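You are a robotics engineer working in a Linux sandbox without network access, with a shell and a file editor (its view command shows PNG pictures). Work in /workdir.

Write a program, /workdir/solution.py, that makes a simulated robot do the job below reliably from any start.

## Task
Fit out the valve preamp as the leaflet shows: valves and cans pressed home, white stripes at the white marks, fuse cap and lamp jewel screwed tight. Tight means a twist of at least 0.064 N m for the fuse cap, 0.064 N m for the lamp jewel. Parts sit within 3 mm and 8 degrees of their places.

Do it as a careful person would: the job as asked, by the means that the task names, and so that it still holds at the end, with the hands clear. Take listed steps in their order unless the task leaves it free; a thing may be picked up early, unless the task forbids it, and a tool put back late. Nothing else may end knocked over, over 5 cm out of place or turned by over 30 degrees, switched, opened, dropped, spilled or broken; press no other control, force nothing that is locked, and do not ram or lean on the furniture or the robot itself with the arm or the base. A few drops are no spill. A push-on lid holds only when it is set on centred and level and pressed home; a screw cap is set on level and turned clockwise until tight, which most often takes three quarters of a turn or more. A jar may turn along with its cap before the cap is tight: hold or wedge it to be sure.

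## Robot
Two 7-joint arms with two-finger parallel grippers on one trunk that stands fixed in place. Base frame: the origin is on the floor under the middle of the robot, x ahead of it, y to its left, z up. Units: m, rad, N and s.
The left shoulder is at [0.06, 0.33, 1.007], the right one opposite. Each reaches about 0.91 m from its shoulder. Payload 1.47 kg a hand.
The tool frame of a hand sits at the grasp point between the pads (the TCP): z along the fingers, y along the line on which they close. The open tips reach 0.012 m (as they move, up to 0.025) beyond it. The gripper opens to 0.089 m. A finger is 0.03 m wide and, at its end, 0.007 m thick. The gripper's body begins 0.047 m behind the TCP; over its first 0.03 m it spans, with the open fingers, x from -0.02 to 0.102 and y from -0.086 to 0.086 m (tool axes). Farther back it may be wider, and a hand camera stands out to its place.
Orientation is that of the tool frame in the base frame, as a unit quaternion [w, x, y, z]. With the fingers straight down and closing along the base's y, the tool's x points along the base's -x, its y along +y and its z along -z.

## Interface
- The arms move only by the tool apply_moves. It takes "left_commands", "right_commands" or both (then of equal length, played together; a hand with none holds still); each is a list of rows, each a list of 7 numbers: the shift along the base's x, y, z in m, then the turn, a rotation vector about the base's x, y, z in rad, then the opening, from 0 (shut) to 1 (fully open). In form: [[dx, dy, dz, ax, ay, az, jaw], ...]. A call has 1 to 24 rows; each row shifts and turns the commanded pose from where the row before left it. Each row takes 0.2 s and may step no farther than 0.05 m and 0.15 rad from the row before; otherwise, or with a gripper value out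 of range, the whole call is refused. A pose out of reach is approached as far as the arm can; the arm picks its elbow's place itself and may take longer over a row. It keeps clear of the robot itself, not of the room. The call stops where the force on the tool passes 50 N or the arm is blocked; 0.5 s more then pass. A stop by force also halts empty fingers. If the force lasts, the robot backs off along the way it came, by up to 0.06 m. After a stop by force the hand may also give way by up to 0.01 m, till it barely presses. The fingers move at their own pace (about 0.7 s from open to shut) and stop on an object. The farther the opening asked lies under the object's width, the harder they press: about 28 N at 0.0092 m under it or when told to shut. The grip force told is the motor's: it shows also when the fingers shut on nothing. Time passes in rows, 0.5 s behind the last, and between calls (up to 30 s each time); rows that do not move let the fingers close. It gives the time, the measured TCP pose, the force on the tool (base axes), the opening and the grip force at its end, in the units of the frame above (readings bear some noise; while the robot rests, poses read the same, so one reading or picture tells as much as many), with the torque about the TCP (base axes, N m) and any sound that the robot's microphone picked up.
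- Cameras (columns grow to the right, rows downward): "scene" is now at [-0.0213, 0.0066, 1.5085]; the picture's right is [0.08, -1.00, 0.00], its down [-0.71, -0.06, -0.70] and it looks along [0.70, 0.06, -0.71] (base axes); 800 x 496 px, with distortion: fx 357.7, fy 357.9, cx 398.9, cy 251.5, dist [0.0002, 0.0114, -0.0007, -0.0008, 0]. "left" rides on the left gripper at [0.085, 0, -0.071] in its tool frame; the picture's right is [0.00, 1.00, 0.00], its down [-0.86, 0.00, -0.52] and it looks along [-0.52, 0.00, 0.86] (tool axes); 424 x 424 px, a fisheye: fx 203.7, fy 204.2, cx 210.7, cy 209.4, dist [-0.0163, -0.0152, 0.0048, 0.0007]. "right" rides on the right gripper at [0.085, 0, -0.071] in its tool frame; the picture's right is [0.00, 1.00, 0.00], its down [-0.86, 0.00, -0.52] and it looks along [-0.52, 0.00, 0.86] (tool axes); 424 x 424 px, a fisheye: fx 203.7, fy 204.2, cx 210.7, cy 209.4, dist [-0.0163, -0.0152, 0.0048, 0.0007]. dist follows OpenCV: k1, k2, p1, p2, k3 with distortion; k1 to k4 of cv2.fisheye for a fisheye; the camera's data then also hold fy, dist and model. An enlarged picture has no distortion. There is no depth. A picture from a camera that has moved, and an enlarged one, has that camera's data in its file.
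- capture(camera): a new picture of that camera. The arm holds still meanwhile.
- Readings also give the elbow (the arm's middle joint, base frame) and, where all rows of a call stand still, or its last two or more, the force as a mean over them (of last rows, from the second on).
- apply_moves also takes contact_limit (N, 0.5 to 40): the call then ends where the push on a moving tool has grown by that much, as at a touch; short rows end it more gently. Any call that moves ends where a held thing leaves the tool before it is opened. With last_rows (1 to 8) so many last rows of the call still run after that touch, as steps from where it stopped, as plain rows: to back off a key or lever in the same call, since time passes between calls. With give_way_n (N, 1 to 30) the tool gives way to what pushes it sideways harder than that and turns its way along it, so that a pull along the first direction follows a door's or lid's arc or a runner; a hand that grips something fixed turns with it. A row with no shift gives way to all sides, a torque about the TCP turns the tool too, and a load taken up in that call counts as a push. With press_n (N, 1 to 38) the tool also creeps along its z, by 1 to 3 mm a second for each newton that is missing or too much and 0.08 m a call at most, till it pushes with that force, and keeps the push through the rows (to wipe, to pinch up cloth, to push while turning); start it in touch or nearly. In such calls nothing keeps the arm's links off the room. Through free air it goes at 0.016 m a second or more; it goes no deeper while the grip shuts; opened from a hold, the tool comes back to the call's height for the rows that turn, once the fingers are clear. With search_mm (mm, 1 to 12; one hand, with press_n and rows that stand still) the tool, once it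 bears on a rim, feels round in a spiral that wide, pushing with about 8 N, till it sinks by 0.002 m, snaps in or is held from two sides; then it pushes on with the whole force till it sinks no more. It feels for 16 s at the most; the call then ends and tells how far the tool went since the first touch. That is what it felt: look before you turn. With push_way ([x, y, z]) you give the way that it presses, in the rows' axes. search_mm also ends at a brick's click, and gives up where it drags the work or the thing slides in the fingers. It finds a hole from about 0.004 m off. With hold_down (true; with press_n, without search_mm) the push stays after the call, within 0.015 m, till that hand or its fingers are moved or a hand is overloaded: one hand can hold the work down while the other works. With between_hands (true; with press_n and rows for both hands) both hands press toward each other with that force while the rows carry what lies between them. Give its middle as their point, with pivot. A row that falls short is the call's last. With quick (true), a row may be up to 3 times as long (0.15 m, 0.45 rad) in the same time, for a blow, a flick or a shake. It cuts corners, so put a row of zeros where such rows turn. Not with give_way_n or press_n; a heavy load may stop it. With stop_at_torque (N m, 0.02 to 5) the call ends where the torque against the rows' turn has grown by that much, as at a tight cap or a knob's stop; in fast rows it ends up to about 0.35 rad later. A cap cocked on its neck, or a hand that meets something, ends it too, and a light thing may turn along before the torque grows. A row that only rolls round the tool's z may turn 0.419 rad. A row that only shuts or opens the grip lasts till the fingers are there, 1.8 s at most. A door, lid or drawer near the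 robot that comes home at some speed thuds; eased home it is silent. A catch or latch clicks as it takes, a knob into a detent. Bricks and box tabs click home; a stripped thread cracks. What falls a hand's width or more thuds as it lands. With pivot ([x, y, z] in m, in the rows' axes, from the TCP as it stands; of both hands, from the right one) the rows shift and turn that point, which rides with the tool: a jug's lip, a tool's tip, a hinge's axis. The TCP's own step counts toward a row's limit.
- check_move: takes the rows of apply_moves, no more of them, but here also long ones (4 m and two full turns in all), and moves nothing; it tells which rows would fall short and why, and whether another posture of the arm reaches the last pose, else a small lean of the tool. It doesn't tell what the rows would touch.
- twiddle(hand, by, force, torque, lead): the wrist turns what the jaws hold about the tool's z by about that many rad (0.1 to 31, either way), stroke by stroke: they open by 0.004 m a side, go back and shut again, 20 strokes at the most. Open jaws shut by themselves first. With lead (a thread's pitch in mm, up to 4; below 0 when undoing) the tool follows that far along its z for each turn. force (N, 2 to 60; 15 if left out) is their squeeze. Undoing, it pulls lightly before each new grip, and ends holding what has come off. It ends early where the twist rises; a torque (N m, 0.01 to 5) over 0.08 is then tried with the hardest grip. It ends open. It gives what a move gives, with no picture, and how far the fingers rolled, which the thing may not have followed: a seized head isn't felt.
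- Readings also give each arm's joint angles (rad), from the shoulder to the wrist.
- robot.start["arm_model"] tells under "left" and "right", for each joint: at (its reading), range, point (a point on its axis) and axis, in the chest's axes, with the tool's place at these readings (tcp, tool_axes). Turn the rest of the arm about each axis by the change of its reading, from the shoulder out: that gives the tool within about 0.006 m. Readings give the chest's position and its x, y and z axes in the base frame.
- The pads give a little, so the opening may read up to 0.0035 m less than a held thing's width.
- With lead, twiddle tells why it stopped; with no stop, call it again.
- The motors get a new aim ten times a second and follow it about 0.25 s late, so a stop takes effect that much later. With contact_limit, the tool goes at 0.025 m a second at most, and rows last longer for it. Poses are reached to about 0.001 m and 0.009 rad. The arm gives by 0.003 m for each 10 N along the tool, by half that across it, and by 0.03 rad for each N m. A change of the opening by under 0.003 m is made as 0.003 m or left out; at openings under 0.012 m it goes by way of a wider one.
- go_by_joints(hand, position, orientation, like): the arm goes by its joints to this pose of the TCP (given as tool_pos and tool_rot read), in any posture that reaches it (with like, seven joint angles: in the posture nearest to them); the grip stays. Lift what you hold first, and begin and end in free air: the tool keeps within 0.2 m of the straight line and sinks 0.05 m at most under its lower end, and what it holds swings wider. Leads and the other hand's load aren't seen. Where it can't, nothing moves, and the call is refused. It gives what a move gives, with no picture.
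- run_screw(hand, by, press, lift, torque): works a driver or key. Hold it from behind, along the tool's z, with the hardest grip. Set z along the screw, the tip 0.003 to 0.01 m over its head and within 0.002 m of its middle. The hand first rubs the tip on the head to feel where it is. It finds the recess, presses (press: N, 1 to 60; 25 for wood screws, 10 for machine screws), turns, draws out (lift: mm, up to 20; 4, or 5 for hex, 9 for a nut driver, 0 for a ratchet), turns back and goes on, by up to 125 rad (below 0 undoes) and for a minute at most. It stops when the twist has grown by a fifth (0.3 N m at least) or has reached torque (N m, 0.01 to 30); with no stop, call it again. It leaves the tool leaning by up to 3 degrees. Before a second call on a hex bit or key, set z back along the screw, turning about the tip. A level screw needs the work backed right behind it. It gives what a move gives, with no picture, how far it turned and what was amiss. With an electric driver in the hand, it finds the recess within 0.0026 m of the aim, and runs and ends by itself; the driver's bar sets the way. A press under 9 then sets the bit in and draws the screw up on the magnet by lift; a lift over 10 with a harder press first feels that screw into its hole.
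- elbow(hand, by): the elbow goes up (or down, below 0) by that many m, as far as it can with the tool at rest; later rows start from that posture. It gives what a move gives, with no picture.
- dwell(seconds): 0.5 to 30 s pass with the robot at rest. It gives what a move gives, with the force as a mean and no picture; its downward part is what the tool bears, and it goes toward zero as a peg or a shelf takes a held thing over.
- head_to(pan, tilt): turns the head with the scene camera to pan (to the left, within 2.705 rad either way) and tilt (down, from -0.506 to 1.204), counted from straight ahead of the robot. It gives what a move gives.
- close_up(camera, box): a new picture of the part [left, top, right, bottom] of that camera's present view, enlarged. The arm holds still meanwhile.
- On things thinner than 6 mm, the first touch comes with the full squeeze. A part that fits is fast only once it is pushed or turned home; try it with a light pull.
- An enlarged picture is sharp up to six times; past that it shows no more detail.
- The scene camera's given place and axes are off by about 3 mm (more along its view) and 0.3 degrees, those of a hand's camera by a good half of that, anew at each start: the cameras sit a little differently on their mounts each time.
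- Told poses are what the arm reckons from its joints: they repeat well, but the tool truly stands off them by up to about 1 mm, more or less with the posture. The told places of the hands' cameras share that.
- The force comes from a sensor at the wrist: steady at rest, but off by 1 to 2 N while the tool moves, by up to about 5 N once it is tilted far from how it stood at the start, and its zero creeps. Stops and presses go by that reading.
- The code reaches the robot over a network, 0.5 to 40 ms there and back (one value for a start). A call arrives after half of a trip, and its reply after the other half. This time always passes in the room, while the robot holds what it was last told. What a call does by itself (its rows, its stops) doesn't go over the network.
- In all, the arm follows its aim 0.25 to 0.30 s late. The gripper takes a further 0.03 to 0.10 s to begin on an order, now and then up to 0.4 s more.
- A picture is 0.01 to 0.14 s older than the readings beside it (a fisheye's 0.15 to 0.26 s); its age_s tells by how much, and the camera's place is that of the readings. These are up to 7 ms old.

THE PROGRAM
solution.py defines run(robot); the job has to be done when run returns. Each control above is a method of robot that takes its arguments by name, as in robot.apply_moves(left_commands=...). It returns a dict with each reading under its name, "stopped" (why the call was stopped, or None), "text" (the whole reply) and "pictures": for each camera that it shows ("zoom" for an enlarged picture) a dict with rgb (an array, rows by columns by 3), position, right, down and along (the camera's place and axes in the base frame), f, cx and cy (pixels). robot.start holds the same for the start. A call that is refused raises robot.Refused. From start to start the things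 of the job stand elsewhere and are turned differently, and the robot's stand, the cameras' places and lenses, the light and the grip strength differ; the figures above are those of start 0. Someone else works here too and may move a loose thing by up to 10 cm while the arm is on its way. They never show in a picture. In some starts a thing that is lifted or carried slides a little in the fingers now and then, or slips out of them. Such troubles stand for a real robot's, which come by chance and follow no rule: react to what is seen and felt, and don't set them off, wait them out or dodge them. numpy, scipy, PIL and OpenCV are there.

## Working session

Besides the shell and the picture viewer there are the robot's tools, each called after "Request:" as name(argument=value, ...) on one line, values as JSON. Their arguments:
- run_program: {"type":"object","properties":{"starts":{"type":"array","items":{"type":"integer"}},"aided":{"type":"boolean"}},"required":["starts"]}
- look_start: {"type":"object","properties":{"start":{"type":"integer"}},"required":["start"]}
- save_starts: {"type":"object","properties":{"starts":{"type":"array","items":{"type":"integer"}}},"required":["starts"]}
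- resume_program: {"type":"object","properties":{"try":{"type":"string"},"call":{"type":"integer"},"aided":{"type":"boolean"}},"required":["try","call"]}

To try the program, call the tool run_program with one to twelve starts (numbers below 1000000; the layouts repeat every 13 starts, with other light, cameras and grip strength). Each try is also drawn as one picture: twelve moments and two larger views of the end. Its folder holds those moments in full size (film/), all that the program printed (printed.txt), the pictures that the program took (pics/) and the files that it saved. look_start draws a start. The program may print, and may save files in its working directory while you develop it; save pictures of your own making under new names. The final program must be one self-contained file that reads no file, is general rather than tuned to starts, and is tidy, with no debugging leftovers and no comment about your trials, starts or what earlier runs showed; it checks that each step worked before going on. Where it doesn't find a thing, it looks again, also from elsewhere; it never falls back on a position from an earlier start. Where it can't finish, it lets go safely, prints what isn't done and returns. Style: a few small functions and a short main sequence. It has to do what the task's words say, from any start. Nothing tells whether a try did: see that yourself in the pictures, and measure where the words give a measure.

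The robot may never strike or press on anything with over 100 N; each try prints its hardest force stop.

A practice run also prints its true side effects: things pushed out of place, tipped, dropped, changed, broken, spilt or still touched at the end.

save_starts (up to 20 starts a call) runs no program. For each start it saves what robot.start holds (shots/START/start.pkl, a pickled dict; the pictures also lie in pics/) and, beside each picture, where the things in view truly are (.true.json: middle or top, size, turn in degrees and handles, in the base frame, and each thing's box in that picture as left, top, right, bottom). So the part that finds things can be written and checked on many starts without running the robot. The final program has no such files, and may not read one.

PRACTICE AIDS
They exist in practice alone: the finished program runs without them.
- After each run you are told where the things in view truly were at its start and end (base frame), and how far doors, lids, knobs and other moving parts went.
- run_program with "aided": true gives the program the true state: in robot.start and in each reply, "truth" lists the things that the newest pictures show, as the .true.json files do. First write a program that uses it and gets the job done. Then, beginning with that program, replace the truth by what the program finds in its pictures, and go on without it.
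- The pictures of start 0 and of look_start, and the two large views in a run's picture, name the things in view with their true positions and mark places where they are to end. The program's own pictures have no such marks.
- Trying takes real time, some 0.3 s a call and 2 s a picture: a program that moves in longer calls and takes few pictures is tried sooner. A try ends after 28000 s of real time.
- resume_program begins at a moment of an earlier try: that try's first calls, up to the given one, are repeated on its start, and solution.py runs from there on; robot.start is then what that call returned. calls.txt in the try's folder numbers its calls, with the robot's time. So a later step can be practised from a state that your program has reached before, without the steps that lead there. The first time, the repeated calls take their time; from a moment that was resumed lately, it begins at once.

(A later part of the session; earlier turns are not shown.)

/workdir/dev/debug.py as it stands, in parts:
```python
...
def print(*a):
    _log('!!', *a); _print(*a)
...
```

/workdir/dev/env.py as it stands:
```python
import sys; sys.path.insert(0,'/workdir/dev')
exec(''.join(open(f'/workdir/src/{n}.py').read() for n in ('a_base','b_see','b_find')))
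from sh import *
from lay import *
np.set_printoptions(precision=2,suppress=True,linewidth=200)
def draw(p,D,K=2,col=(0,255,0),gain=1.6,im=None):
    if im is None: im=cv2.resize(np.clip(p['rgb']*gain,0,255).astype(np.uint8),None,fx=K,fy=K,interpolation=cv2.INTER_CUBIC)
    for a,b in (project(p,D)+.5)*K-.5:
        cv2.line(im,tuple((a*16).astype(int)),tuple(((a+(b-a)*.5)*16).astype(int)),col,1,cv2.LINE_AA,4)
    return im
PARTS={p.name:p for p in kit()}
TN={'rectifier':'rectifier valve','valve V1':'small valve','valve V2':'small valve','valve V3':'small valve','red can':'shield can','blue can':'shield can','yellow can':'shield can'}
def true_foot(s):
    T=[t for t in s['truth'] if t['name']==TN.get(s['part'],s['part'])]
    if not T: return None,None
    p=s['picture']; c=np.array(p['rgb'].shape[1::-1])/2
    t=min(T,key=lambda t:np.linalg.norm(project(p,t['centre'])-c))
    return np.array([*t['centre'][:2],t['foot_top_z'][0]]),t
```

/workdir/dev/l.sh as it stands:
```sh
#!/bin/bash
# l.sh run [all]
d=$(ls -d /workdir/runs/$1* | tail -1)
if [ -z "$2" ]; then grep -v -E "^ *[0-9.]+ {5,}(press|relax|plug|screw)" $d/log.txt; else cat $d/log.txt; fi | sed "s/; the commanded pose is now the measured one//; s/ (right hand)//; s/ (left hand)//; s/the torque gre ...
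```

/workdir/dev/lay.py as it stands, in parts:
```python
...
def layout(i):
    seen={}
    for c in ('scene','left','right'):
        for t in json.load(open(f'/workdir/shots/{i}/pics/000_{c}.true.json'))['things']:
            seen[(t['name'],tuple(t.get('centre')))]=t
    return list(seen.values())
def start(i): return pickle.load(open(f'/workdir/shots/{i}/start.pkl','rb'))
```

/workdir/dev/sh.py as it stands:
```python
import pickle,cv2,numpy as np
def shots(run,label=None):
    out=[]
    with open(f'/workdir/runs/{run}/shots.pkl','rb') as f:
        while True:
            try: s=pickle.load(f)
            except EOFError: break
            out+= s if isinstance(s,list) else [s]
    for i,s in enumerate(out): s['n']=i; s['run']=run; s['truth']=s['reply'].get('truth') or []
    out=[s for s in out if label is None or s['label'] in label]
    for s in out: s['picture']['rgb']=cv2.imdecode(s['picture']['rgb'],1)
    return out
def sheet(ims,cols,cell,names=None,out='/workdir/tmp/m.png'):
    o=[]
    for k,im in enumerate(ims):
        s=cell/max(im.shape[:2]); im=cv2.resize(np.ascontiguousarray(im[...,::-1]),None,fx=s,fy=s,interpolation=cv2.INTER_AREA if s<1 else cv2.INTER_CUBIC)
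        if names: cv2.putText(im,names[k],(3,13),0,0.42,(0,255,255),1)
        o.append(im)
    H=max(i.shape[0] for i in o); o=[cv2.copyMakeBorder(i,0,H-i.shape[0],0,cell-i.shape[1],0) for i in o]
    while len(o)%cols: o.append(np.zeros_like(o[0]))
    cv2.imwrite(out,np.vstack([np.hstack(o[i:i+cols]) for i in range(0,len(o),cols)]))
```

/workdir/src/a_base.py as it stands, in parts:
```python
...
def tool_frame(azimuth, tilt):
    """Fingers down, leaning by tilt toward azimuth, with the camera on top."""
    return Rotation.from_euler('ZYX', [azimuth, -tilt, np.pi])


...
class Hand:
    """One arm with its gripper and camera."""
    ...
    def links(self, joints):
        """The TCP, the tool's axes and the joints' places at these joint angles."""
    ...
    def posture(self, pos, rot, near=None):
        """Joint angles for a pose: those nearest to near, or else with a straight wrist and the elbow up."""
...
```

View /workdir/tmp/m.png

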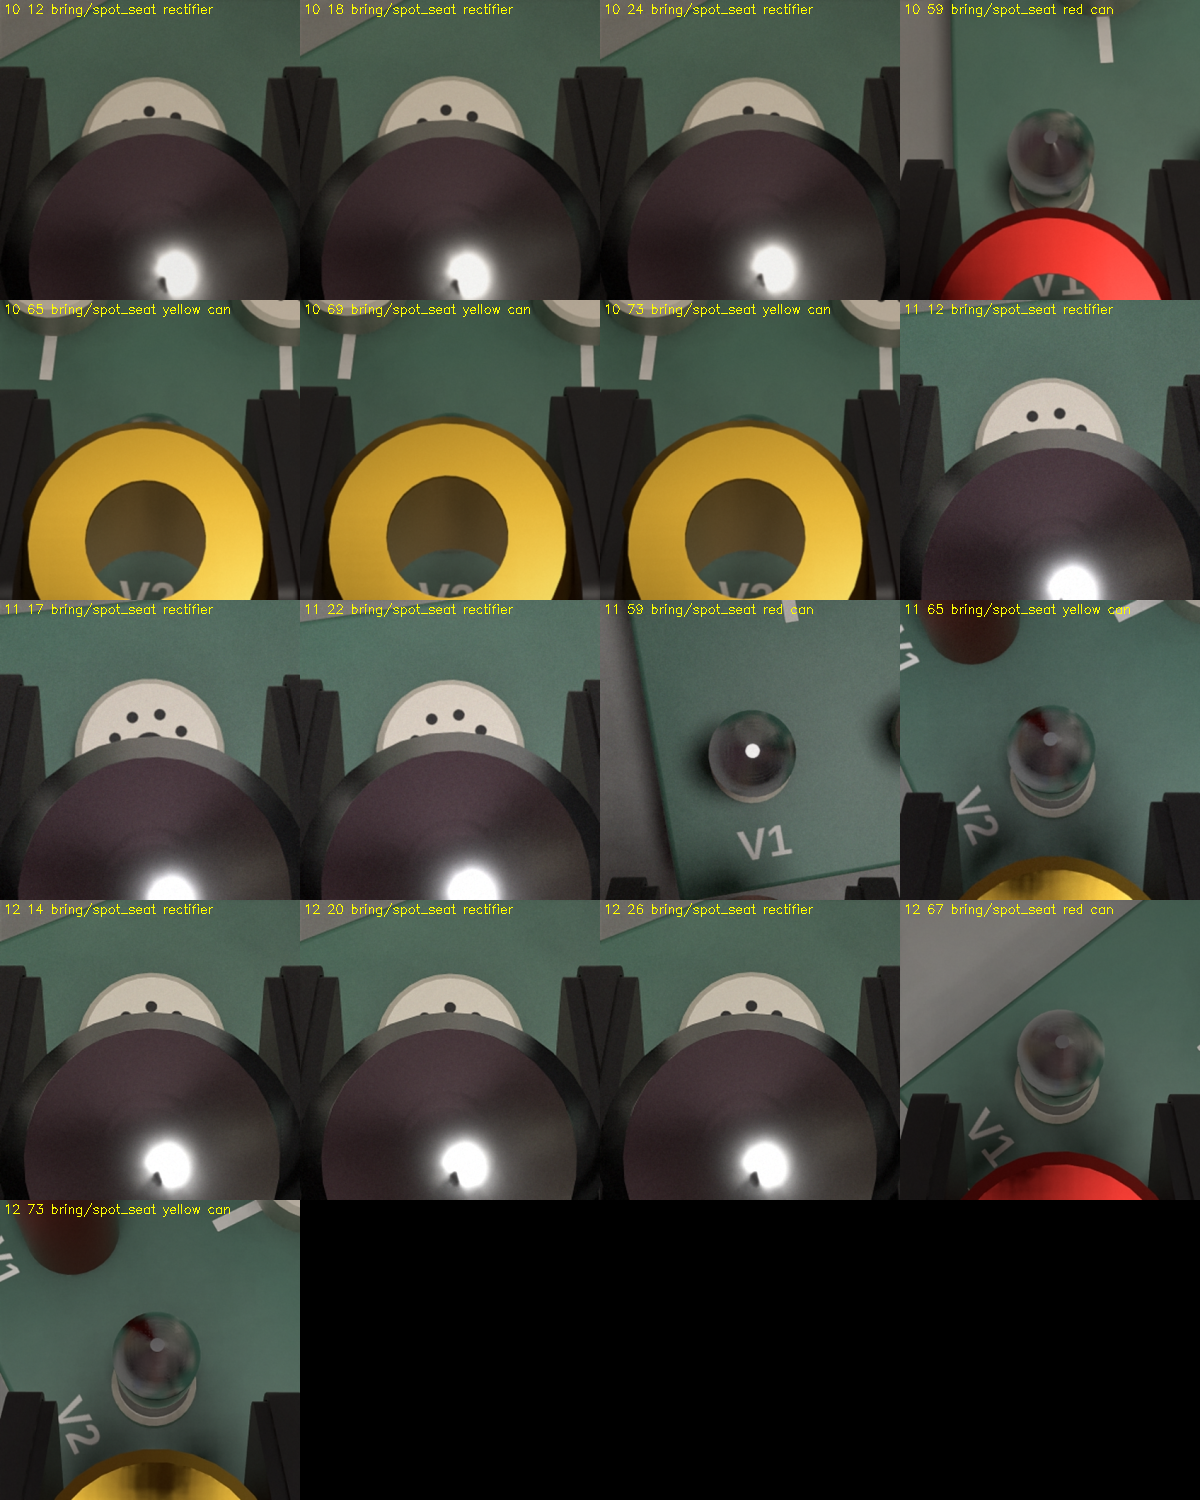

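```bash
cd /workdir; for s in 10 11 12; do echo "## $s"; cat runs/023_start$s/printed.txt | cut -c1-200 | head -20; dev/l.sh 023_start$s | grep -E "grip|STOP|UNLIKE|REFUSED|==" | grep -v TORQUE | cut -c1-200 | head -60; done; cat dev/lay.py
```

```text
## 10
rectifier: its seat is not where it should be
rectifier: its seat is not where it should be
rectifier: its seat is not where it should be
output valve: the fingers met something on their way down
output valve: stopped (left hand): the arm was blocked (forearm on something outside); the commanded pose is now the measured one
output valve: stopped (left hand): the arm was blocked (forearm on something outside); the commanded pose is now the measured one
yellow can: its seat is not where it should be
yellow can: its seat is not where it should be
yellow can: its seat is not where it should be
Not done: ['rectifier', 'output valve', 'yellow can']
 14.8 == rectifier call 9
 18.9 grip left [ 55. 9. -22.]
 27.4 UNLIKE [ 1.13 -0.02 -0.76 2.28 -0.68 0.68 1.35] [0.873, -0.016, -0.496, 2.272, -0.661, 0.674, 1.34]
 105.5 UNLIKE [ 0.6 0.63 -0.36 1.82 0.05 -0.22 0.22] [0.621, 0.644, -0.429, 1.813, -0.124, -0.218, 0.405]
 113.1 UNLIKE [ 0.79 0.58 -0.64 2.01 0.01 -0.27 0.39] [0.749, 0.567, -0.552, 2.005, 0.211, -0.274, 0.19]
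 122.2 == rectifier call 94
 135.5 grip left [ 55. 9. -22.]
 142.9 UNLIKE [ 1.13 -0.02 -0.75 2.28 -0.68 0.68 1.35] [0.867, -0.017, -0.49, 2.272, -0.665, 0.679, 1.344]
 164.0 UNLIKE [ 0.61 0.64 -0.38 1.82 0.06 -0.21 0.22] [0.63, 0.642, -0.435, 1.817, -0.101, -0.216, 0.393]
 179.7 == rectifier call 140
 192.7 grip left [ 55. 9. -22.]
 200.1 UNLIKE [ 1.13 -0.02 -0.75 2.28 -0.68 0.68 1.35] [0.867, -0.017, -0.49, 2.276, -0.665, 0.675, 1.344]
 222.1 UNLIKE [ 0.6 0.63 -0.37 1.82 0.05 -0.22 0.22] [0.602, 0.635, -0.412, 1.817, -0.136, -0.215, 0.405]
 238.8 == output valve call 188
 247.2 grip left [ 45. -10. -18.]
 289.6 STOP fit/take stopped in row 1: the arm was blocked (forearm on somethin [0.7134, 0.3202, 0.8775] [0.2, 0.6, -0.7] [-0.08, -0.01, -0.1] 0.0564
 291.6 STOP fit/take stopped in row 1: the arm was blocked (forearm on somethin [0.7145, 0.3049, 0.8768] [0.3, 0.4, -0.8] [-0.08, -0.02, -0.1] 0.0564
 295.1 == output valve call 233
 300.1 grip left [ 50. -10. -18.]
 314.9 STOP take/carry stopped: the arm was blocked (forearm on something outside [0.7014, 0.313, 0.8898] [0.5, 0.4, -0.6] [-0.06, 0.0, -0.1] 0.0564
 314.9 UNLIKE [-0.43 0.48 0.39 2.14 -0.22 -0.3 -0.09] [-0.243, 0.433, 0.208, 2.178, -0.288, -0.297, 0.075]
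 317.8 STOP stopped in row 5: the arm was blocked; the commanded pose [0.7014, 0.3109, 0.9617] [0.3, 0.3, -0.5] [-0.06, 0.01, -0.1] 0.0683
 317.8 == output valve call 250
 318.9 STOP fit/survey stopped in row 2: the arm was blocked; the commanded pose [0.6737, 0.3122, 0.9826] [0.4, 0.3, -0.7] [-0.05, 0.0, -0.09] 0.0683
 328.4 grip left [ 50. -10. -18.]
 344.6 STOP take/carry stopped: the arm was blocked (forearm on something outside [0.6997, 0.3122, 0.8877] [0.4, 0.8, -0.4] [-0.09, 0.04, -0.13] 0.0564
 344.6 UNLIKE [-0.43 0.48 0.39 2.14 -0.22 -0.3 -0.09] [-0.248, 0.433, 0.218, 2.185, -0.269, -0.295, 0.058]
 347.3 == valve V3 call 272
 354.0 grip left [ 40. -1. -26.]
 395.7 == valve V2 call 320
 400.5 grip left [ 35. 1. -23.]
 441.9 == valve V1 call 368
 450.6 grip left [ 30. 1. -14.]
 488.9 == red can call 414
 497.8 grip right [50. 30. 4.]
 546.5 == yellow can call 468
 551.7 grip right [ 60. -29. 11.]
 576.1 REFUSED go_by_joints it found no way there; nothing moved
 577.2 REFUSED go_by_joints it found no way there; nothing moved
 594.2 == yellow can call 506
 603.2 grip right [ 60. -29. 11.]
 627.8 REFUSED go_by_joints it found no way there; nothing moved
 628.9 REFUSED go_by_joints it found no way there; nothing moved
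 646.2 == yellow can call 547
 655.7 grip right [ 60. -34. 11.]
 680.8 UNLIKE [ 1.03 0.87 -0.71 1.65 0.01 -0.2 0.6 ] [1.031, 0.869, -0.747, 1.648, -0.166, -0.19, 0.782]
 694.1 == blue can call 585
 703.6 grip right [35. 31. 27.]
 749.3 == fuse call 635
 753.5 grip right [35. 49. 8.]
 786.0 == lamp jewel call 670
 789.6 grip right [40. 18. 17.]
1013.9 == fuse cap call 785
1017.6 grip right [35. 29. 8.]
## 11
rectifier: its seat is not where it should be
rectifier: its seat is not where it should be
rectifier: its seat is not where it should be
output valve: stopped (left hand): the arm was blocked (forearm on something outside); the commanded pose is now the measured one
output valve: stopped (left hand): the arm was blocked (forearm on something outside); the commanded pose is now the measured one
output valve: stopped (left hand): the arm was blocked (forearm on something outside); the commanded pose is now the measured one
lamp jewel: it is not where it should be
Not done: ['rectifier', 'output valve']
 12.6 == rectifier call 9
 15.9 grip left [ 55. 10. -22.]
 24.4 UNLIKE [ 1.28 0. -1.08 2.41 -0.89 0.33 1.26] [0.883, 0.002, -0.681, 2.41, -0.881, 0.325, 1.26]
 94.8 UNLIKE [ 0.64 0.62 -0.42 1.85 0.05 -0.23 0.25] [0.646, 0.623, -0.456, 1.854, -0.106, -0.227, 0.408]
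 110.2 == rectifier call 90
 118.3 grip left [ 55. 10. -22.]
 126.5 UNLIKE [ 1.29 0.01 -1.08 2.41 -0.88 0.32 1.26] [0.876, 0.007, -0.67, 2.407, -0.885, 0.325, 1.262]
 145.8 UNLIKE [ 0.63 0.62 -0.42 1.85 0.02 -0.23 0.27] [0.642, 0.627, -0.461, 1.847, -0.155, -0.223, 0.45]
 159.7 == rectifier call 133
 168.0 grip left [ 55. 10. -22.]
 176.0 UNLIKE [ 1.29 0.01 -1.08 2.41 -0.88 0.32 1.26] [0.88, 0.003, -0.672, 2.407, -0.883, 0.328, 1.265]
 196.3 UNLIKE [ 0.58 0.61 -0.35 1.86 0.05 -0.24 0.2 ] [0.604, 0.618, -0.417, 1.855, -0.148, -0.243, 0.407]
 208.3 STOP fit/put_back stopped in row 1: the force on the tool changed by as much [0.7138, 0.2671, 0.8218] [0.0, -0.6, -0.2] [0.04, -0.05, 0.07] 0.028
 212.6 == output valve call 178
 220.9 grip left [ 50. -9. -17.]
 307.4 STOP take/carry stopped: the arm was blocked (forearm on something outside [0.691, 0.3223, 0.8887] [0.2, -0.6, 0.5] [0.06, 0.03, 0.08] 0.0568
 307.4 UNLIKE [-0.45 0.5 0.41 2.12 -0.16 -0.29 -0.15] [-0.286, 0.394, 0.272, 2.206, -0.129, -0.225, -0.094]
 310.1 == output valve call 244
 315.2 grip left [ 50. -9. -17.]
 324.6 STOP take/carry stopped: the arm was blocked (forearm on something outside [0.6958, 0.3169, 0.8916] [0.1, -0.8, 0.1] [0.07, -0.03, 0.1] 0.0556
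 327.4 == output valve call 257
 332.5 grip left [ 50. -9. -17.]
 341.9 STOP take/carry stopped: the arm was blocked (forearm on something outside [0.695, 0.3179, 0.8914] [0.2, -1.0, 0.0] [0.09, -0.04, 0.13] 0.0556
 344.7 == valve V3 call 270
 349.7 grip left [ 35. -5. -24.]
 391.1 == valve V2 call 318
 394.6 grip left [ 35. 2. -35.]
 433.2 == valve V1 call 362
 436.7 grip left [ 35. 1. -36.]
 477.8 == red can call 407
 481.4 grip left [ 30. -39. -26.]
 522.5 == yellow can call 452
 526.0 grip right [ 45. -55. 48.]
 531.5 UNLIKE [ 0.85 0.01 -0.54 2.07 -0.57 0.89 1.22] [0.606, 0.014, -0.295, 2.065, -0.574, 0.899, 1.22]
 577.5 == blue can call 505
 581.2 grip right [35. 26. 50.]
 607.5 STOP fit/plug stopped in row 3: the force on the tool changed by as muc [0.7855, 0.0038, 0.8525] [-1.3, 0.4, 0.5] [-0.04, 0.25, 0.05] 0.0296
 624.2 == fuse call 551
 628.0 grip right [40. 49. 28.]
 661.1 == lamp jewel call 587
 664.9 grip right [40. 0. -4.]
 672.7 UNLIKE [ 1.23 -0.02 -1.05 2.46 -1.19 0.12 1.32] [0.88, -0.012, -0.702, 2.457, -1.162, 0.124, 1.295]
 682.7 == lamp jewel call 604
 686.7 grip right [40. 22. -4.]
 704.7 UNLIKE [ 0.87 0.27 -0.47 2.38 0.01 -0.17 0.19] [0.85, 0.267, -0.398, 2.375, 0.265, -0.173, -0.044]
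1006.9 == fuse cap call 789
1012.7 grip right [40. 23. -7.]
## 12
rectifier: its seat is not where it should be
rectifier: its seat is not where it should be
rectifier: its seat is not where it should be
output valve: the fingers met something on their way down
output valve: the fingers met something on their way down
output valve: the fingers met something on their way down
blue can: it has slid in the fingers
blue can: it has slid in the fingers
Not done: ['rectifier', 'output valve']
 17.0 == rectifier call 12
 27.0 grip left [ 55. 10. -23.]
 35.2 UNLIKE [ 1.17 0.04 -0.75 2.23 -0.61 0.65 1.3 ] [0.916, 0.035, -0.496, 2.229, -0.627, 0.656, 1.306]
 110.4 UNLIKE [ 0.72 0.67 -0.48 1.78 -0.01 -0.19 0.37] [0.719, 0.677, -0.525, 1.775, -0.244, -0.185, 0.6]
 117.5 UNLIKE [ 0.71 0.67 -0.47 1.79 0.04 -0.19 0.31] [0.703, 0.672, -0.421, 1.78, 0.218, -0.194, 0.134]
 118.5 UNLIKE [ 0.91 0.66 -0.73 1.93 0.03 -0.21 0.49] [0.892, 0.654, -0.653, 1.916, 0.34, -0.202, 0.187]
 119.9 UNLIKE [ 1.07 0.67 -0.95 2.05 0.01 -0.19 0.65] [1.051, 0.67, -0.852, 2.028, 0.45, -0.19, 0.234]
 127.7 == rectifier call 101
 140.7 grip left [ 55. 10. -23.]
 147.9 UNLIKE [ 1.17 0.04 -0.75 2.23 -0.61 0.65 1.3 ] [0.929, 0.035, -0.508, 2.227, -0.63, 0.658, 1.309]
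 167.2 UNLIKE [ 0.71 0.67 -0.47 1.79 0.01 -0.19 0.34] [0.71, 0.672, -0.51, 1.778, -0.202, -0.182, 0.553]
 172.6 UNLIKE [ 0.71 0.67 -0.47 1.79 0.03 -0.19 0.33] [0.7, 0.672, -0.428, 1.784, 0.178, -0.195, 0.169]
 173.8 UNLIKE [ 0.9 0.65 -0.72 1.94 0.03 -0.2 0.49] [0.88, 0.646, -0.649, 1.925, 0.291, -0.209, 0.223]
 174.9 UNLIKE [ 1.06 0.66 -0.94 2.06 0.01 -0.19 0.64] [1.052, 0.663, -0.859, 2.035, 0.405, -0.185, 0.271]
 182.2 == rectifier call 148
 195.3 grip left [ 55. 10. -23.]
 202.3 UNLIKE [ 1.17 0.04 -0.75 2.23 -0.62 0.65 1.3 ] [0.897, 0.035, -0.475, 2.225, -0.63, 0.663, 1.309]
 222.4 UNLIKE [ 0.71 0.67 -0.47 1.79 0.03 -0.19 0.32] [0.716, 0.674, -0.513, 1.787, -0.18, -0.199, 0.534]
 229.6 UNLIKE [ 0.91 0.65 -0.73 1.94 0.02 -0.21 0.5 ] [0.906, 0.654, -0.684, 1.925, 0.264, -0.197, 0.267]
 231.5 UNLIKE [ 1.07 0.67 -0.95 2.06 0.01 -0.2 0.65] [1.061, 0.667, -0.874, 2.046, 0.37, -0.199, 0.312]
 238.7 == output valve call 195
 251.6 grip left [ 45. -19. -18.]
 289.0 STOP fit/take stopped in row 2: the arm was blocked (forearm on somethin [0.736, 0.2681, 0.858] [0.4, 0.8, 0.1] [-0.04, 0.05, -0.06] 0.056
 291.0 STOP fit/take stopped in row 1: the arm was blocked (forearm on somethin [0.7367, 0.2541, 0.8564] [0.1, 1.1, 1.5] [-0.08, 0.0, -0.05] 0.056
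 294.1 == output valve call 236
 303.4 grip left [ 45. -19. -18.]
 318.9 STOP fit/take stopped in row 3: the arm was blocked (forearm on somethin [0.7351, 0.2687, 0.8575] [0.4, 0.6, 0.2] [-0.02, 0.06, -0.05] 0.056
 320.9 STOP fit/take stopped in row 1: the arm was blocked (forearm on somethin [0.7355, 0.2532, 0.8568] [0.4, 1.1, 2.2] [-0.07, 0.07, -0.06] 0.056
 324.0 == output valve call 258
 332.6 grip left [ 45. -19. -18.]
 349.9 STOP fit/take stopped in row 2: the arm was blocked; the commanded pose [0.7354, 0.2699, 0.8569] [0.6, 1.3, 0.8] [-0.06, 0.07, -0.1] 0.056
 351.9 STOP fit/take stopped in row 1: the arm was blocked (forearm on somethin [0.7365, 0.2537, 0.8565] [0.3, 1.5, 3.0] [-0.09, 0.11, -0.07] 0.056
 355.0 == valve V3 call 280
 363.8 grip left [ 35. -5. -26.]
 404.3 == valve V2 call 328
 414.3 grip left [ 30. -4. -23.]
 457.2 == valve V1 call 381
 465.6 grip left [ 30. -4. -24.]
 507.4 == red can call 432
 516.4 grip right [45. 33. 50.]
 522.1 UNLIKE [-0.35 0.55 0.66 2.22 -0.01 -0.26 -0.46] [-0.323, 0.541, 0.581, 2.21, -0.244, -0.253, -0.241]
 557.4 == yellow can call 480
 561.6 grip right [ 45. -38. 61.]
 569.2 UNLIKE [ 1.3 -0.01 -0.97 2.29 -0.92 0.66 1.56] [0.976, -0.003, -0.639, 2.281, -0.908, 0.665, 1.552]
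 614.5 == blue can call 536
 618.8 grip right [35. 27. 18.]
 648.1 == blue can call 562
 651.9 grip right [35. 27. 18.]
 680.2 == blue can call 588
 683.5 grip right [30. 27. 18.]
 722.8 == fuse call 629
 726.1 grip right [35. 46. -1.]
 758.6 == lamp jewel call 665
 762.2 grip right [45. 5. 14.]
 948.1 == fuse cap call 755
 952.0 grip right [35. 24. -1.]
import json,pickle,numpy as np
def layout(i):
    seen={}
    for c in ('scene','left','right'):
        for t in json.load(open(f'/workdir/shots/{i}/pics/000_{c}.true.json'))['things']:
            seen[(t['name'],tuple(t.get('centre')))]=t
    return list(seen.values())
def start(i): return pickle.load(open(f'/workdir/shots/{i}/start.pkl','rb'))
```

View /workdir/runs/023_start10/film.png

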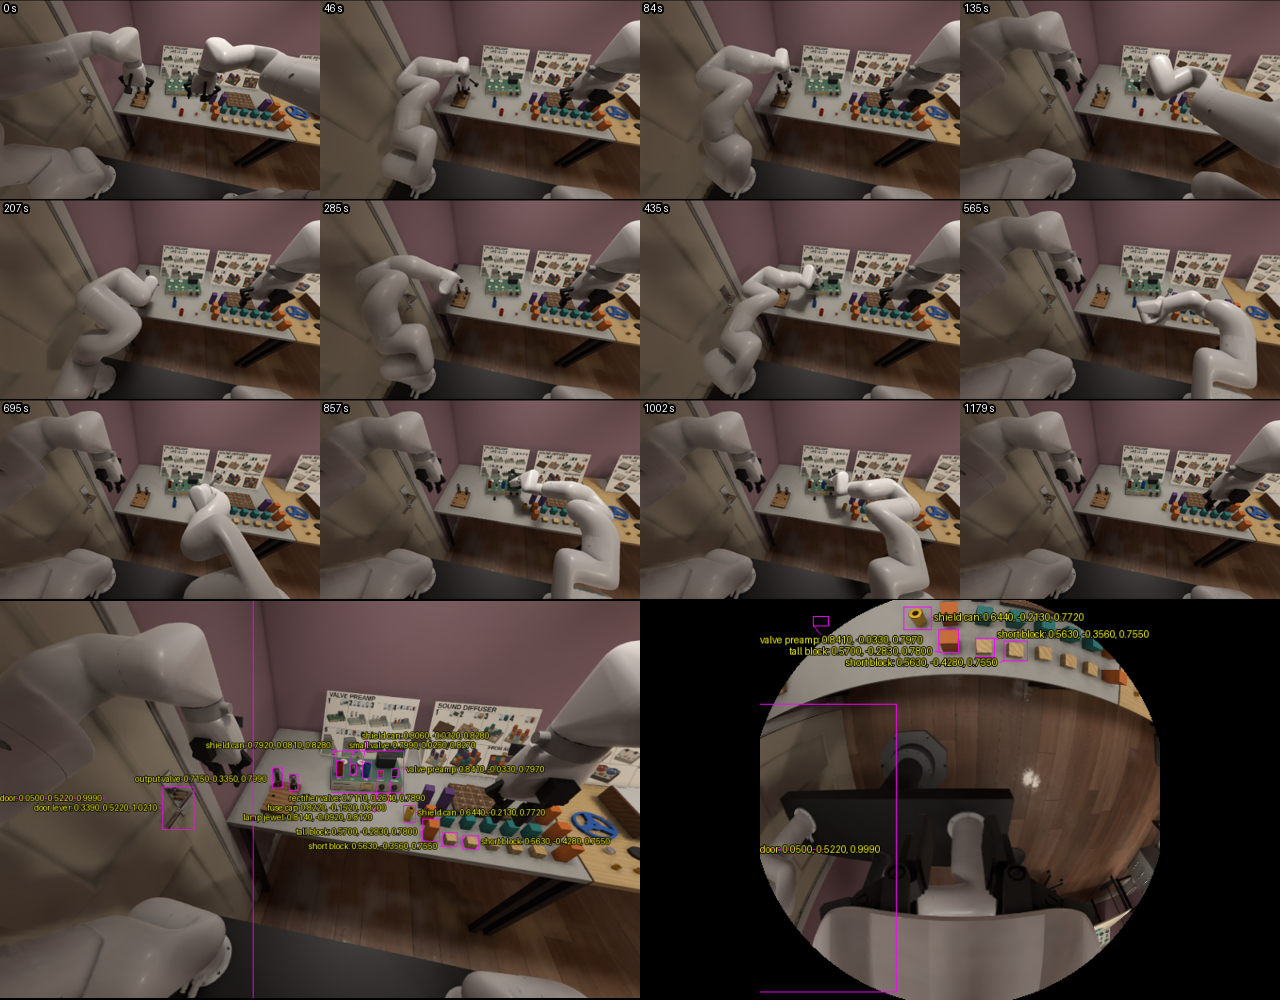

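```bash
cd /workdir; cat > dev/f1.py <<'E'
exec(open('/workdir/dev/env.py').read())
exec(open('/workdir/src/c_plan.py').read())
class R:
    def __init__(s,i): s.start=start(i)
np.set_printoptions(precision=3)
h=Hand(R(10),'left')
print(h.model['range'].T)
for j in ([-0.243, 0.433, 0.208, 2.178, -0.288, -0.297, 0.075],[-0.286, 0.394, 0.272, 2.206, -0.129, -0.225, -0.094],[-0.43,0.48,0.39,2.14,-0.22,-0.3,-0.09]):
    t,a,p=h.links(np.array(j)); print(t); print(p[1:])
for i in range(13):
    for t in layout(i):
        if 'door' in t['name']: print(i,{k:v for k,v in t.items() if k!='box'})
    if i>1: break
for pos,az,tilt in (((.7134,.3202,.8775),-10,45),((.736,.268,.858),-19,45),((.736,.268,.858),-10,45),((.736,.268,.858),-5,45),((.736,.268,.858),-19,30)):
    j=h.posture(np.array(pos),tool_frame(np.radians(az),np.radians(tilt))); print(az,tilt,j); print(h.links(j)[2][3:6])
E
python3 dev/f1.py; grep -n "289\.\|287\.\|288\." runs/023_start10/calls.txt | cut -c1-300; for r in runs/019* runs/022* runs/023_start[789]; do grep -A2 "== output" $r/log.txt | grep grip; done
```

```text
[[-3.054 -2.025 -3.054 -0.052 -3.054 -1.658 -3.054]
 [ 3.054  2.059  3.054  3.159  3.054  3.107  3.054]]
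[0.702 0.313 0.89 ]
[[0.06  0.33  1.007]
 [0.18  0.359 1.273]
 [0.227 0.36  1.251]
 [0.47  0.351 0.998]
 [0.47  0.351 0.998]
 [0.591 0.328 0.99 ]]
[0.691 0.322 0.889]
[[0.06  0.33  1.007]
 [0.168 0.362 1.277]
 [0.217 0.361 1.258]
 [0.464 0.344 1.009]
 [0.464 0.344 1.009]
 [0.586 0.334 0.994]]
[0.715 0.331 0.898]
[[0.06  0.33  1.007]
 [0.183 0.386 1.267]
 [0.231 0.386 1.244]
 [0.479 0.362 0.997]
 [0.479 0.362 0.997]
 [0.602 0.348 0.994]]
0 {'name': 'door lever', 'centre': [0.339, 0.522, 1.021], 'handles': [[0.308, 0.444, 1.022]], 'moves': 'turns', 'axis': [0.0, -1.0, 0.0], 'pivot': [0.378, 0.502, 1.02], 'now': -0.0, 'shut_open': [0.0, 40.0]}
0 {'name': 'door', 'centre': [0.05, 0.522, 0.999], 'handles': [[0.322, 0.442, 0.978]], 'moves': 'turns', 'axis': [0.0, 0.0, -1.0], 'pivot': [-0.342, 0.498, 1.0], 'now': 0.0, 'shut_open': [0.0, 100.0]}
1 {'name': 'door lever', 'centre': [0.339, 0.522, 1.021], 'handles': [[0.308, 0.444, 1.022]], 'moves': 'turns', 'axis': [0.0, -1.0, 0.0], 'pivot': [0.378, 0.502, 1.02], 'now': -0.0, 'shut_open': [0.0, 40.0]}
2 {'name': 'door lever', 'centre': [0.339, 0.522, 1.021], 'handles': [[0.308, 0.444, 1.022]], 'moves': 'turns', 'axis': [0.0, -1.0, 0.0], 'pivot': [0.378, 0.502, 1.02], 'now': -0.0, 'shut_open': [0.0, 40.0]}
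2 {'name': 'door', 'centre': [0.05, 0.522, 0.999], 'handles': [[0.322, 0.442, 0.978]], 'moves': 'turns', 'axis': [0.0, 0.0, -1.0], 'pivot': [-0.342, 0.498, 1.0], 'now': 0.0, 'shut_open': [0.0, 100.0]}
-10 45 [-0.245  0.501  0.426  1.912  1.391 -0.115 -1.559]
[[0.243 0.353 1.241]
 [0.528 0.276 1.052]
 [0.528 0.276 1.052]]
-19 45 [-0.23   0.607  0.471  1.845  1.177 -0.077 -1.476]
[[0.266 0.353 1.221]
 [0.542 0.255 1.028]
 [0.542 0.255 1.028]]
-10 45 [-0.097  0.574  0.195  2.008 -0.002 -0.211 -0.148]
[[0.262 0.339 1.225]
 [0.51  0.297 0.979]
 [0.51  0.297 0.979]]
-5 45 [ 0.1    0.565 -0.01   2.01   0.    -0.219  0.007]
[[0.26  0.31  1.226]
 [0.509 0.288 0.979]
 [0.509 0.288 0.979]]
-19 30 [-0.171  0.571  0.272  1.817  0.028  0.267 -0.334]
[[0.261 0.35  1.226]
 [0.552 0.305 1.036]
 [0.552 0.305 1.036]]
229:229 287.5 s apply_moves
230:230 289.6 s apply_moves
 139.8   grip left [ 40.  -1. -18.]
 134.7   grip left [ 30.   2. -15.]
 130.3   grip left [ 40.   2. -18.]
 141.7   grip left [ 35.  -0. -17.]
 172.2   grip left [ 35.  -0. -17.]
 261.5   grip left [ 35.  -0. -17.]grep: runs/019_start2/log.txt: No such file or directory
grep: runs/019_start3/log.txt: No such file or directory
grep: runs/019_start4/log.txt: No such file or directory
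grep: runs/019_start5/log.txt: No such file or directory
```

View /workdir/runs/023_start9/film.png

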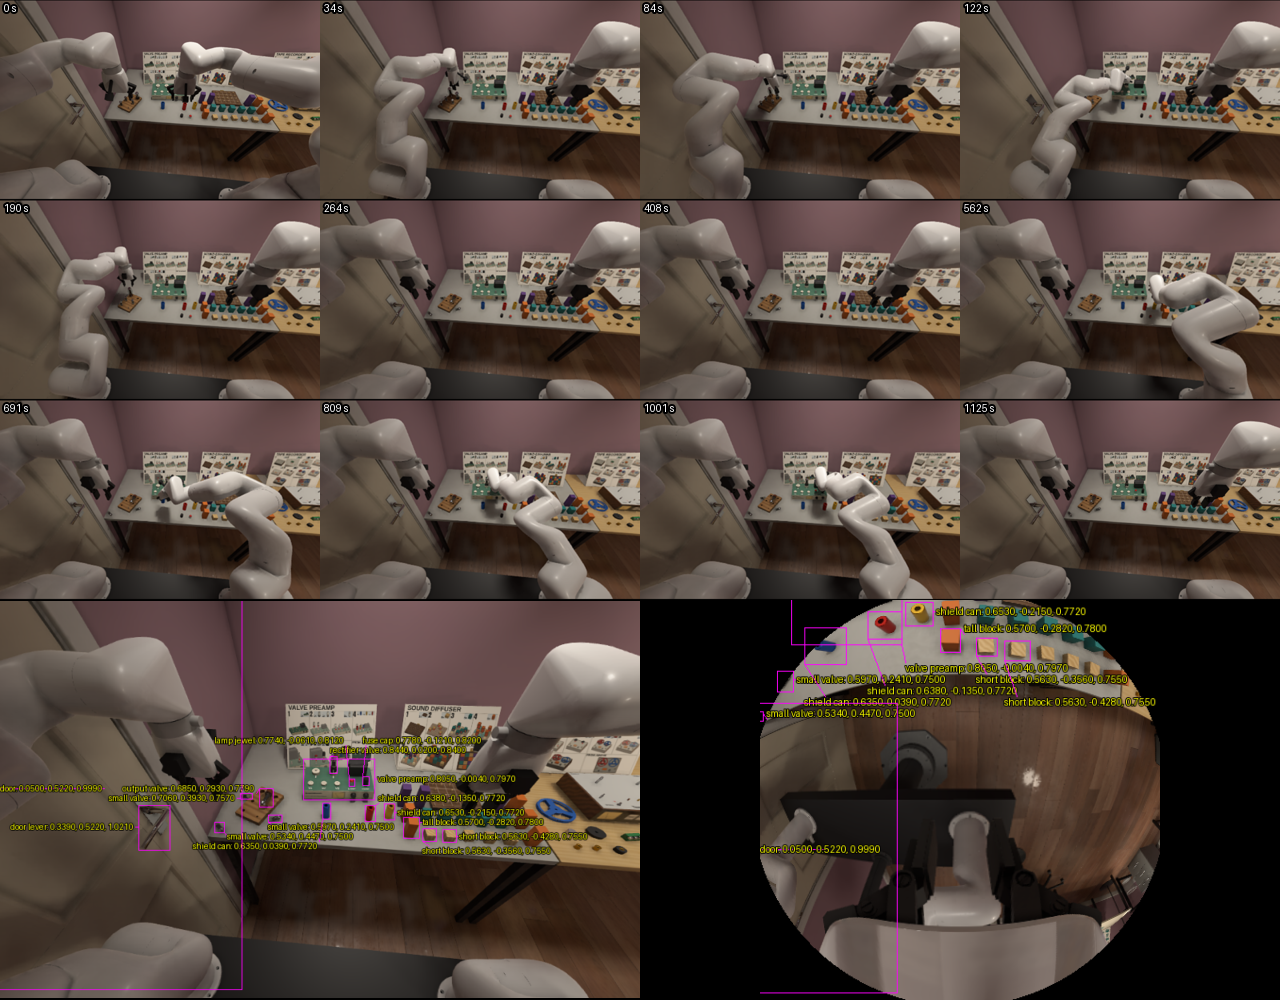

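```bash
cd /workdir; dev/l.sh 023_start9 all | awk '$1>168 && $1<275' | cut -c1-160; echo; dev/l.sh 023_start7 all | grep -B28 -A22 "pop" | cut -c1-140
```

```text
 168.2 == output valve call 134
 172.2 survey amp [ 0.8055 -0.0044 -1.5037] holder [ 0.6641 0.3183 -1.9831] [('red', [641.0, -134.0]), ('yellow', [656.0, -216.0]), ('blue', [636.0, 39.0]), ('l
 172.2 grip left [ 35. -0. -17.]
 184.1 face_mark fit score 0.43 [2.9 0.3] TRUE-is [-1.3 0.3 0. ] tilt 0 yaw -59.0
 184.1 stripe -148.7 ('TRUE', -149)
 184.1 sweep [-15. 10.] tilt 0
 190.4 take fit score 0.42 [-2.3 -0.1] TRUE-is [1. 0.4 0. ] tilt 0 yaw -59.0
 195.9 take fit score 0.30 [-1.2 0.1] TRUE-is [2.1 0.3 0. ] tilt 0 yaw -59.0
 207.6 face_mark fit score 0.45 [ 2.6 -0.3] TRUE-is [-1.4 0.6 0. ] tilt 0 yaw -70.0
 207.6 stripe -159.3 ('TRUE', -160)
 214.4 take fit score 0.53 [-1.2 0. ] TRUE-is [-0.2 0.6 0. ] tilt 0 yaw -70.0
 219.9 take fit score 0.42 [0. 0.3] TRUE-is [-0.3 0.3 0. ] tilt 0 yaw -70.0
 226.7 seat score 0.70 [0.9 0. ]
 226.7 held [-0.3 -0.1 0. ] score 0.54 w 0.0435 ('TRUE', array([-0.3, -0.5, -0.5]), 'tilt', 0, 'yaw-amp', -1)
 230.1 press z 879.6 [ 0.1 0.6 -0.3] Mz -0.05 w 0.0435 az -17
 230.9 press z 878.3 [0.2 0.8 0.6] Mz -0.06 w 0.0435 az -17
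 231.7 press z 877.5 [-0.2 0.7 2.7] Mz -0.05 w 0.0435 az -17
 232.5 press z 877.1 [-0.4 0.7 4.1] Mz -0.04 w 0.0435 az -17
 233.3 press z 876.2 [-1.1 1.2 6.2] Mz -0.08 w 0.0435 az -17
 234.1 press z 874.9 [1.7 0.4 5.2] Mz -0.05 w 0.0435 az -17
 234.8 press z 872.4 [-0.3 0.6 8.1] Mz -0.06 w 0.0435 az -17
 235.7 press z 872.0 [-1.2 0.9 10.5] Mz -0.07 w 0.0435 az -17
 236.4 press z 871.7 [-0.4 0.2 11.8] Mz -0.06 w 0.0435 az -17
 237.2 press z 871.4 [-1. 0.5 14. ] Mz -0.07 w 0.0435 az -17
 238.0 press z 871.0 [-1.1 0.5 16.4] Mz -0.04 w 0.0435 az -17
 238.8 press z 870.6 [ 0.4 -0.2 17.7] Mz -0.05 w 0.0435 az -17
 239.6 press z 870.1 [-0.8 0. 20.1] Mz -0.04 w 0.0435 az -17
 240.4 SOUND heard: snap
 240.4 press z 866.3 [ 2.4 -0.6 18.7] Mz -0.05 w 0.0435 az -17
 241.2 relax z 866.9 [ 4.9 -1.4 6. ] Mz -0.06 w 0.0435 az -17
 242.0 relax z 867.0 [ 4.1 -1. 1.4] Mz -0.02 w 0.0435 az -17
 242.8 relax z 867.0 [ 1.9 -1.1 0.8] Mz -0.07 w 0.0435 az -17
 243.6 plug z 867.0 [ 2.5 -1.6 0.1] Mz -0.02 w 0.0435 az -17
 244.4 plug z 867.0 [ 2.7 -1.7 -0.9] Mz -0.03 w 0.0435 az -17
 245.2 plug z 867.0 [ 3.2 -1.7 -1.9] Mz -0.03 w 0.0435 az -17
 246.0 plug z 867.1 [ 2.9 -1.8 -1.9] Mz -0.02 w 0.0435 az -17
 246.8 plug z 867.1 [ 3.8 -1.9 -2.8] Mz -0.04 w 0.0435 az -17
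 248.4 SOUND heard: pop
 253.4 STOP fit/put_back stopped in row 1: the force on the tool changed by as much [0.7352, 0.3264, 0.8286] [0.1, 1.0, 0.9] [-0.12, 0.07, -0.08] 0.0435
 255.3 !! output valve: it does not hold in its seat
 257.9 == output valve call 213
 261.5 survey amp [ 0.8056 -0.0043 -1.5029] holder [ 0.6643 0.3184 -1.9801] [('red', [641.0, -134.0]), ('yellow', [657.0, -216.0]), ('blue', [636.0, 39.0]), ('l
 261.5 grip left [ 35. -0. -17.]
 272.4 face_mark fit score 0.04 [ -7.2 -10.1] TRUE-is [-50.5 -33.7 -2. ] tilt 85 yaw 86.0
 272.4 !! output valve: it is not where it should be
 274.2 == valve V3 call 225

 419.8 survey amp [ 0.779 0.0246 -1.5443] holder [ 0.6527 0.3023 -1.4361] [('yellow', [529.0, -149.0]), ('blue', [590.0, -6.0]), ('lamp', [5
 419.8 grip right [35. 21. 61.]
 428.2 take fit score 0.71 [-1.2 -1. ] TRUE-is [-0.4 0.2 0. ] tilt 0 yaw -90.0
 432.8 take fit score 0.68 [-0.4 -0.2] TRUE-is [0. 0.4 0. ] tilt 0 yaw -90.0
 442.0 seat score 0.59 [ 0.7 -1.3]
 442.0 held [-0.3 -0.2 0. ] score 0.76 w 0.0301 ('TRUE', array([-0.3, 0.3, -0. ]), 'tilt', 0, 'yaw-amp', 39)
 447.6 plug z 850.2 [ 1.2 -0.3 1.2] Mz 0.09 w 0.0301 az 61
 448.4 press z 848.1 [ 1.3 -0.2 1.1] Mz 0.1 w 0.0301 az 61
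 449.1 press z 846.8 [ 1.5 -0.2 2. ] Mz 0.11 w 0.0301 az 61
 449.9 press z 846.7 [ 0.8 -0.5 4. ] Mz 0.11 w 0.0301 az 61
 450.7 press z 846.7 [-0.6 -1.4 6.2] Mz 0.11 w 0.0301 az 61
 451.5 press z 846.6 [-0.3 -1.3 8.6] Mz 0.11 w 0.0301 az 61
 452.3 press z 846.6 [ 0.5 -1.2 11.2] Mz 0.11 w 0.0301 az 61
 453.1 press z 846.5 [-0.4 -1. 13.8] Mz 0.12 w 0.0301 az 61
 453.9 press z 846.4 [-0.7 -1.1 16.1] Mz 0.11 w 0.0301 az 61
 454.7 SOUND heard: snap
 454.7 press z 845.5 [ 1.2 0.1 17.3] Mz 0.06 w 0.0301 az 61
 455.4 relax z 845.6 [9.3 4.6 2.6] Mz 0.03 w 0.0301 az 61
 456.2 relax z 845.6 [4.8 1.4 2.2] Mz 0.0 w 0.0301 az 61
 457.0 relax z 845.6 [3. 0.5 2.8] Mz -0.07 w 0.0301 az 61
 457.8 relax z 845.6 [3.7 0.9 2.1] Mz -0.08 w 0.0301 az 61
 459.5 relax z 845.7 [-0.1 -0.7 -2.3] Mz -0.17 w 0.0301 az 61
 461.1 relax z 845.7 [ 1.3 -0.4 4. ] Mz -0.08 w 0.0301 az 61
 461.9 plug z 845.7 [2.3 0.1 3.8] Mz -0.09 w 0.0301 az 61
 462.7 plug z 845.6 [2.5 0.2 3.7] Mz -0.12 w 0.0301 az 61
 463.5 plug z 845.6 [3.4 0.7 3.2] Mz -0.12 w 0.0301 az 61
 464.3 plug z 845.7 [4.1 1. 2.2] Mz -0.11 w 0.0301 az 61
 465.1 plug z 845.7 [4.6 1.3 1.1] Mz -0.1 w 0.0301 az 61
 467.0 SOUND heard: pop
 475.9 STOP fit/put_back stopped in row 1: the force on the tool changed by as muc [0.5259, -0.1512, 0.7897] [0.9, -0.4, 1.1] [0.05, 0.14, 0
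 477.5 !! yellow can: it does not hold in its seat
 480.5 == yellow can call 437
 483.8 survey amp [ 0.7774 0.0236 -1.5335] holder [ 0.6527 0.3022 -1.4358] [('yellow', [529.0, -149.0]), ('blue', [590.0, -6.0]), ('lamp', [
 483.8 grip right [35. 21. 61.]
 493.1 take fit score 0.71 [-1.5 -1.4] TRUE-is [0.1 0.7 0. ] tilt 0 yaw -89.0
 497.6 take fit score 0.68 [-0.2 0.2] TRUE-is [0.3 0.5 0. ] tilt 0 yaw -89.0
 505.9 seat score 0.59 [ 2.2 -0.4]
 505.9 held [-0.2 -0.2 0. ] score 0.78 w 0.0301 ('TRUE', array([-0.6, 0.2, -0. ]), 'tilt', 0, 'yaw-amp', 39)
 511.7 STOP fit/plug stopped in row 3: the force on the tool changed by as muc [0.7427, 0.0833, 0.8528] [1.1, -0.3, 1.1] [-0.05, 0.17, 0.08]
 511.7 plug z 852.8 [ 1.1 -0.3 1.1] Mz 0.08 w 0.0301 az 61
 512.5 press z 852.4 [-0.4 -0.9 3. ] Mz 0.08 w 0.0301 az 61
 513.3 press z 852.3 [-0.9 -1.1 4.9] Mz 0.07 w 0.0301 az 61
 514.1 press z 851.9 [-0.3 -0.7 4.1] Mz 0.07 w 0.0301 az 61
 514.9 press z 847.2 [1.6 0.1 3.7] Mz 0.08 w 0.0301 az 61
 515.6 press z 847.2 [1.4 0. 5.4] Mz 0.09 w 0.0301 az 62
 516.4 press z 847.1 [-0.2 -0.9 8.6] Mz 0.09 w 0.0301 az 62
 517.2 press z 847.1 [-1.9 -1.8 11.7] Mz 0.11 w 0.0301 az 62
 518.0 press z 847.0 [ 0.3 0.3 13.6] Mz 0.09 w 0.0301 az 62
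 518.8 press z 846.9 [-1.1 -1.4 16.8] Mz 0.11 w 0.0301 az 62
 519.6 SOUND heard: snap
 519.6 press z 846.1 [ 1.8 0.8 18.1] Mz 0.09 w 0.0301 az 62
```

```bash
cd /workdir; dev/l.sh 023_start12 all | awk '$1>612 && $1<712' | cut -c1-200; sed -n '545,600p' runs/023_start12/calls.txt | cut -c1-60 | paste - - - ; cat > tmp/v.py <<'E'
import sys; sys.path.insert(0,'/workdir/dev')
from sh import *
S=[s for s in shots('023_start12') if s['part']=='blue can' and s['label']!='fit/survey']
sheet([s['picture']['rgb'] for s in S],4,300,[f"{s['n']} {s['label']}" for s in S])
E
python3 tmp/v.py
```

```text
 614.5 fit fit score 0.79 [-0.6 -0.1] TRUE-is [ 0.6 -0.1 0. ] tilt 0 yaw 22.0
 614.5 == blue can call 536
 618.8 survey amp [ 0.8163 -0.0341 -1.5901] holder [ 0.6676 0.2553 -1.6506] [('blue', [649.0, -36.0]), ('lamp', [698.0, -159.0]), ('fuse', [550.0, -112.0])]
 618.8 grip right [35. 27. 18.]
 626.7 take fit score 0.71 [0.6 0.6] TRUE-is [-0.4 0.1 0. ] tilt 0 yaw -103.0
 631.0 take fit score 0.70 [-0.3 -0.1] TRUE-is [-0.1 0.2 0. ] tilt 0 yaw -103.0
 639.1 seat score 0.70 [ 1.2 -0.9]
 639.1 held [-3.4 -0.2 0. ] score 0.55 w 0.0293 ('TRUE', array([-2.4, 0.1, 2. ]), 'tilt', 1, 'yaw-amp', -25)
 645.0 !! blue can: it has slid in the fingers
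 648.1 == blue can call 562
 651.9 survey amp [ 0.8162 -0.0342 -1.5909] holder [ 0.6676 0.2554 -1.6485] [('blue', [648.0, -36.0]), ('lamp', [698.0, -159.0]), ('fuse', [550.0, -112.0])]
 651.9 grip right [35. 27. 18.]
 659.6 take fit score 0.71 [0.7 0.6] TRUE-is [-0.3 -0.3 0. ] tilt 0 yaw -108.0
 664.1 take fit score 0.70 [-0.2 -0.3] TRUE-is [-0.1 -0. 0. ] tilt 0 yaw -108.0
 670.8 seat score 0.70 [ 1.3 -0.6]
 670.8 held [-7.6 -0. 0. ] score 0.60 w 0.0293 ('TRUE', array([-4.6, -0.1, -0.9]), 'tilt', 5, 'yaw-amp', -26)
 677.3 !! blue can: it has slid in the fingers
 680.2 == blue can call 588
 683.5 survey amp [ 0.8164 -0.0341 -1.5914] holder [ 0.6676 0.2554 -1.649 ] [('blue', [646.0, -37.0]), ('lamp', [698.0, -159.0]), ('fuse', [550.0, -112.0])]
 683.5 grip right [30. 27. 18.]
 692.5 take fit score 0.66 [0.9 0.7] TRUE-is [-0.5 0.2 0. ] tilt 0 yaw -109.0
 696.9 take fit score 0.64 [-0.1 0.2] TRUE-is [-0.4 -0. 0. ] tilt 0 yaw -109.0
 703.5 seat score 0.72 [ 1.2 -0.5]
 703.5 held [-0.5 0.3 0. ] score 0.72 w 0.0293 ('TRUE', array([-0.5, 0.6, 0.7]), 'tilt', 0, 'yaw-amp', -26)
 708.9 plug z 850.3 [-0.3 -0.3 -0.4] Mz 0.03 w 0.0293 az 18
 709.6 press z 848.1 [-0.5 -0.1 0. ] Mz 0.02 w 0.0293 az 18
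 710.3 press z 847.0 [-1. -0.1 0.3] Mz 0.0 w 0.0293 az 18
 711.0 press z 847.0 [ 0. -0.2 2.3] Mz 0.0 w 0.0293 az 18
 711.7 press z 847.0 [-1.3 -0.3 4.1] Mz -0.02 w 0.0293 az 18
545 626.7 s close_up	546 627.4 s apply_moves	547 630.0 s apply_moves
548 631.0 s dwell	549 631.0 s close_up	550 633.6 s apply_moves
551 634.7 s apply_moves	552 636.2 s apply_moves	553 638.1 s go_by_joints
554 639.1 s dwell	555 639.1 s close_up	556 639.2 s close_up
557 640.4 s go_by_joints	558 641.9 s apply_moves	559 643.3 s apply_moves
560 645.0 s apply_moves	561 646.0 s dwell	562 648.1 s apply_moves
563 649.0 s apply_moves	564 651.9 s go_by_joints	565 651.9 s close_up
566 654.3 s apply_moves	567 656.2 s go_by_joints	568 657.8 s go_by_joints
569 658.5 s apply_moves	570 659.6 s dwell	571 659.6 s close_up
572 660.3 s apply_moves	573 663.1 s apply_moves	574 664.1 s dwell
575 664.1 s close_up	576 665.4 s apply_moves	577 666.3 s apply_moves
578 667.8 s apply_moves	579 669.8 s go_by_joints	580 670.8 s dwell
581 670.8 s close_up	582 670.9 s close_up	583 672.9 s go_by_joints
584 674.5 s apply_moves	585 675.8 s apply_moves	586 677.3 s apply_moves
587 678.3 s dwell	588 680.2 s apply_moves	589 681.3 s apply_moves
590 683.5 s go_by_joints	591 683.5 s close_up	592 686.2 s apply_moves
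593 687.8 s go_by_joints	594 690.1 s go_by_joints	595 691.5 s apply_moves
596 692.5 s dwell	597 692.5 s close_up	598 693.3 s apply_moves
599 695.9 s apply_moves	600 696.9 s dwell	
```

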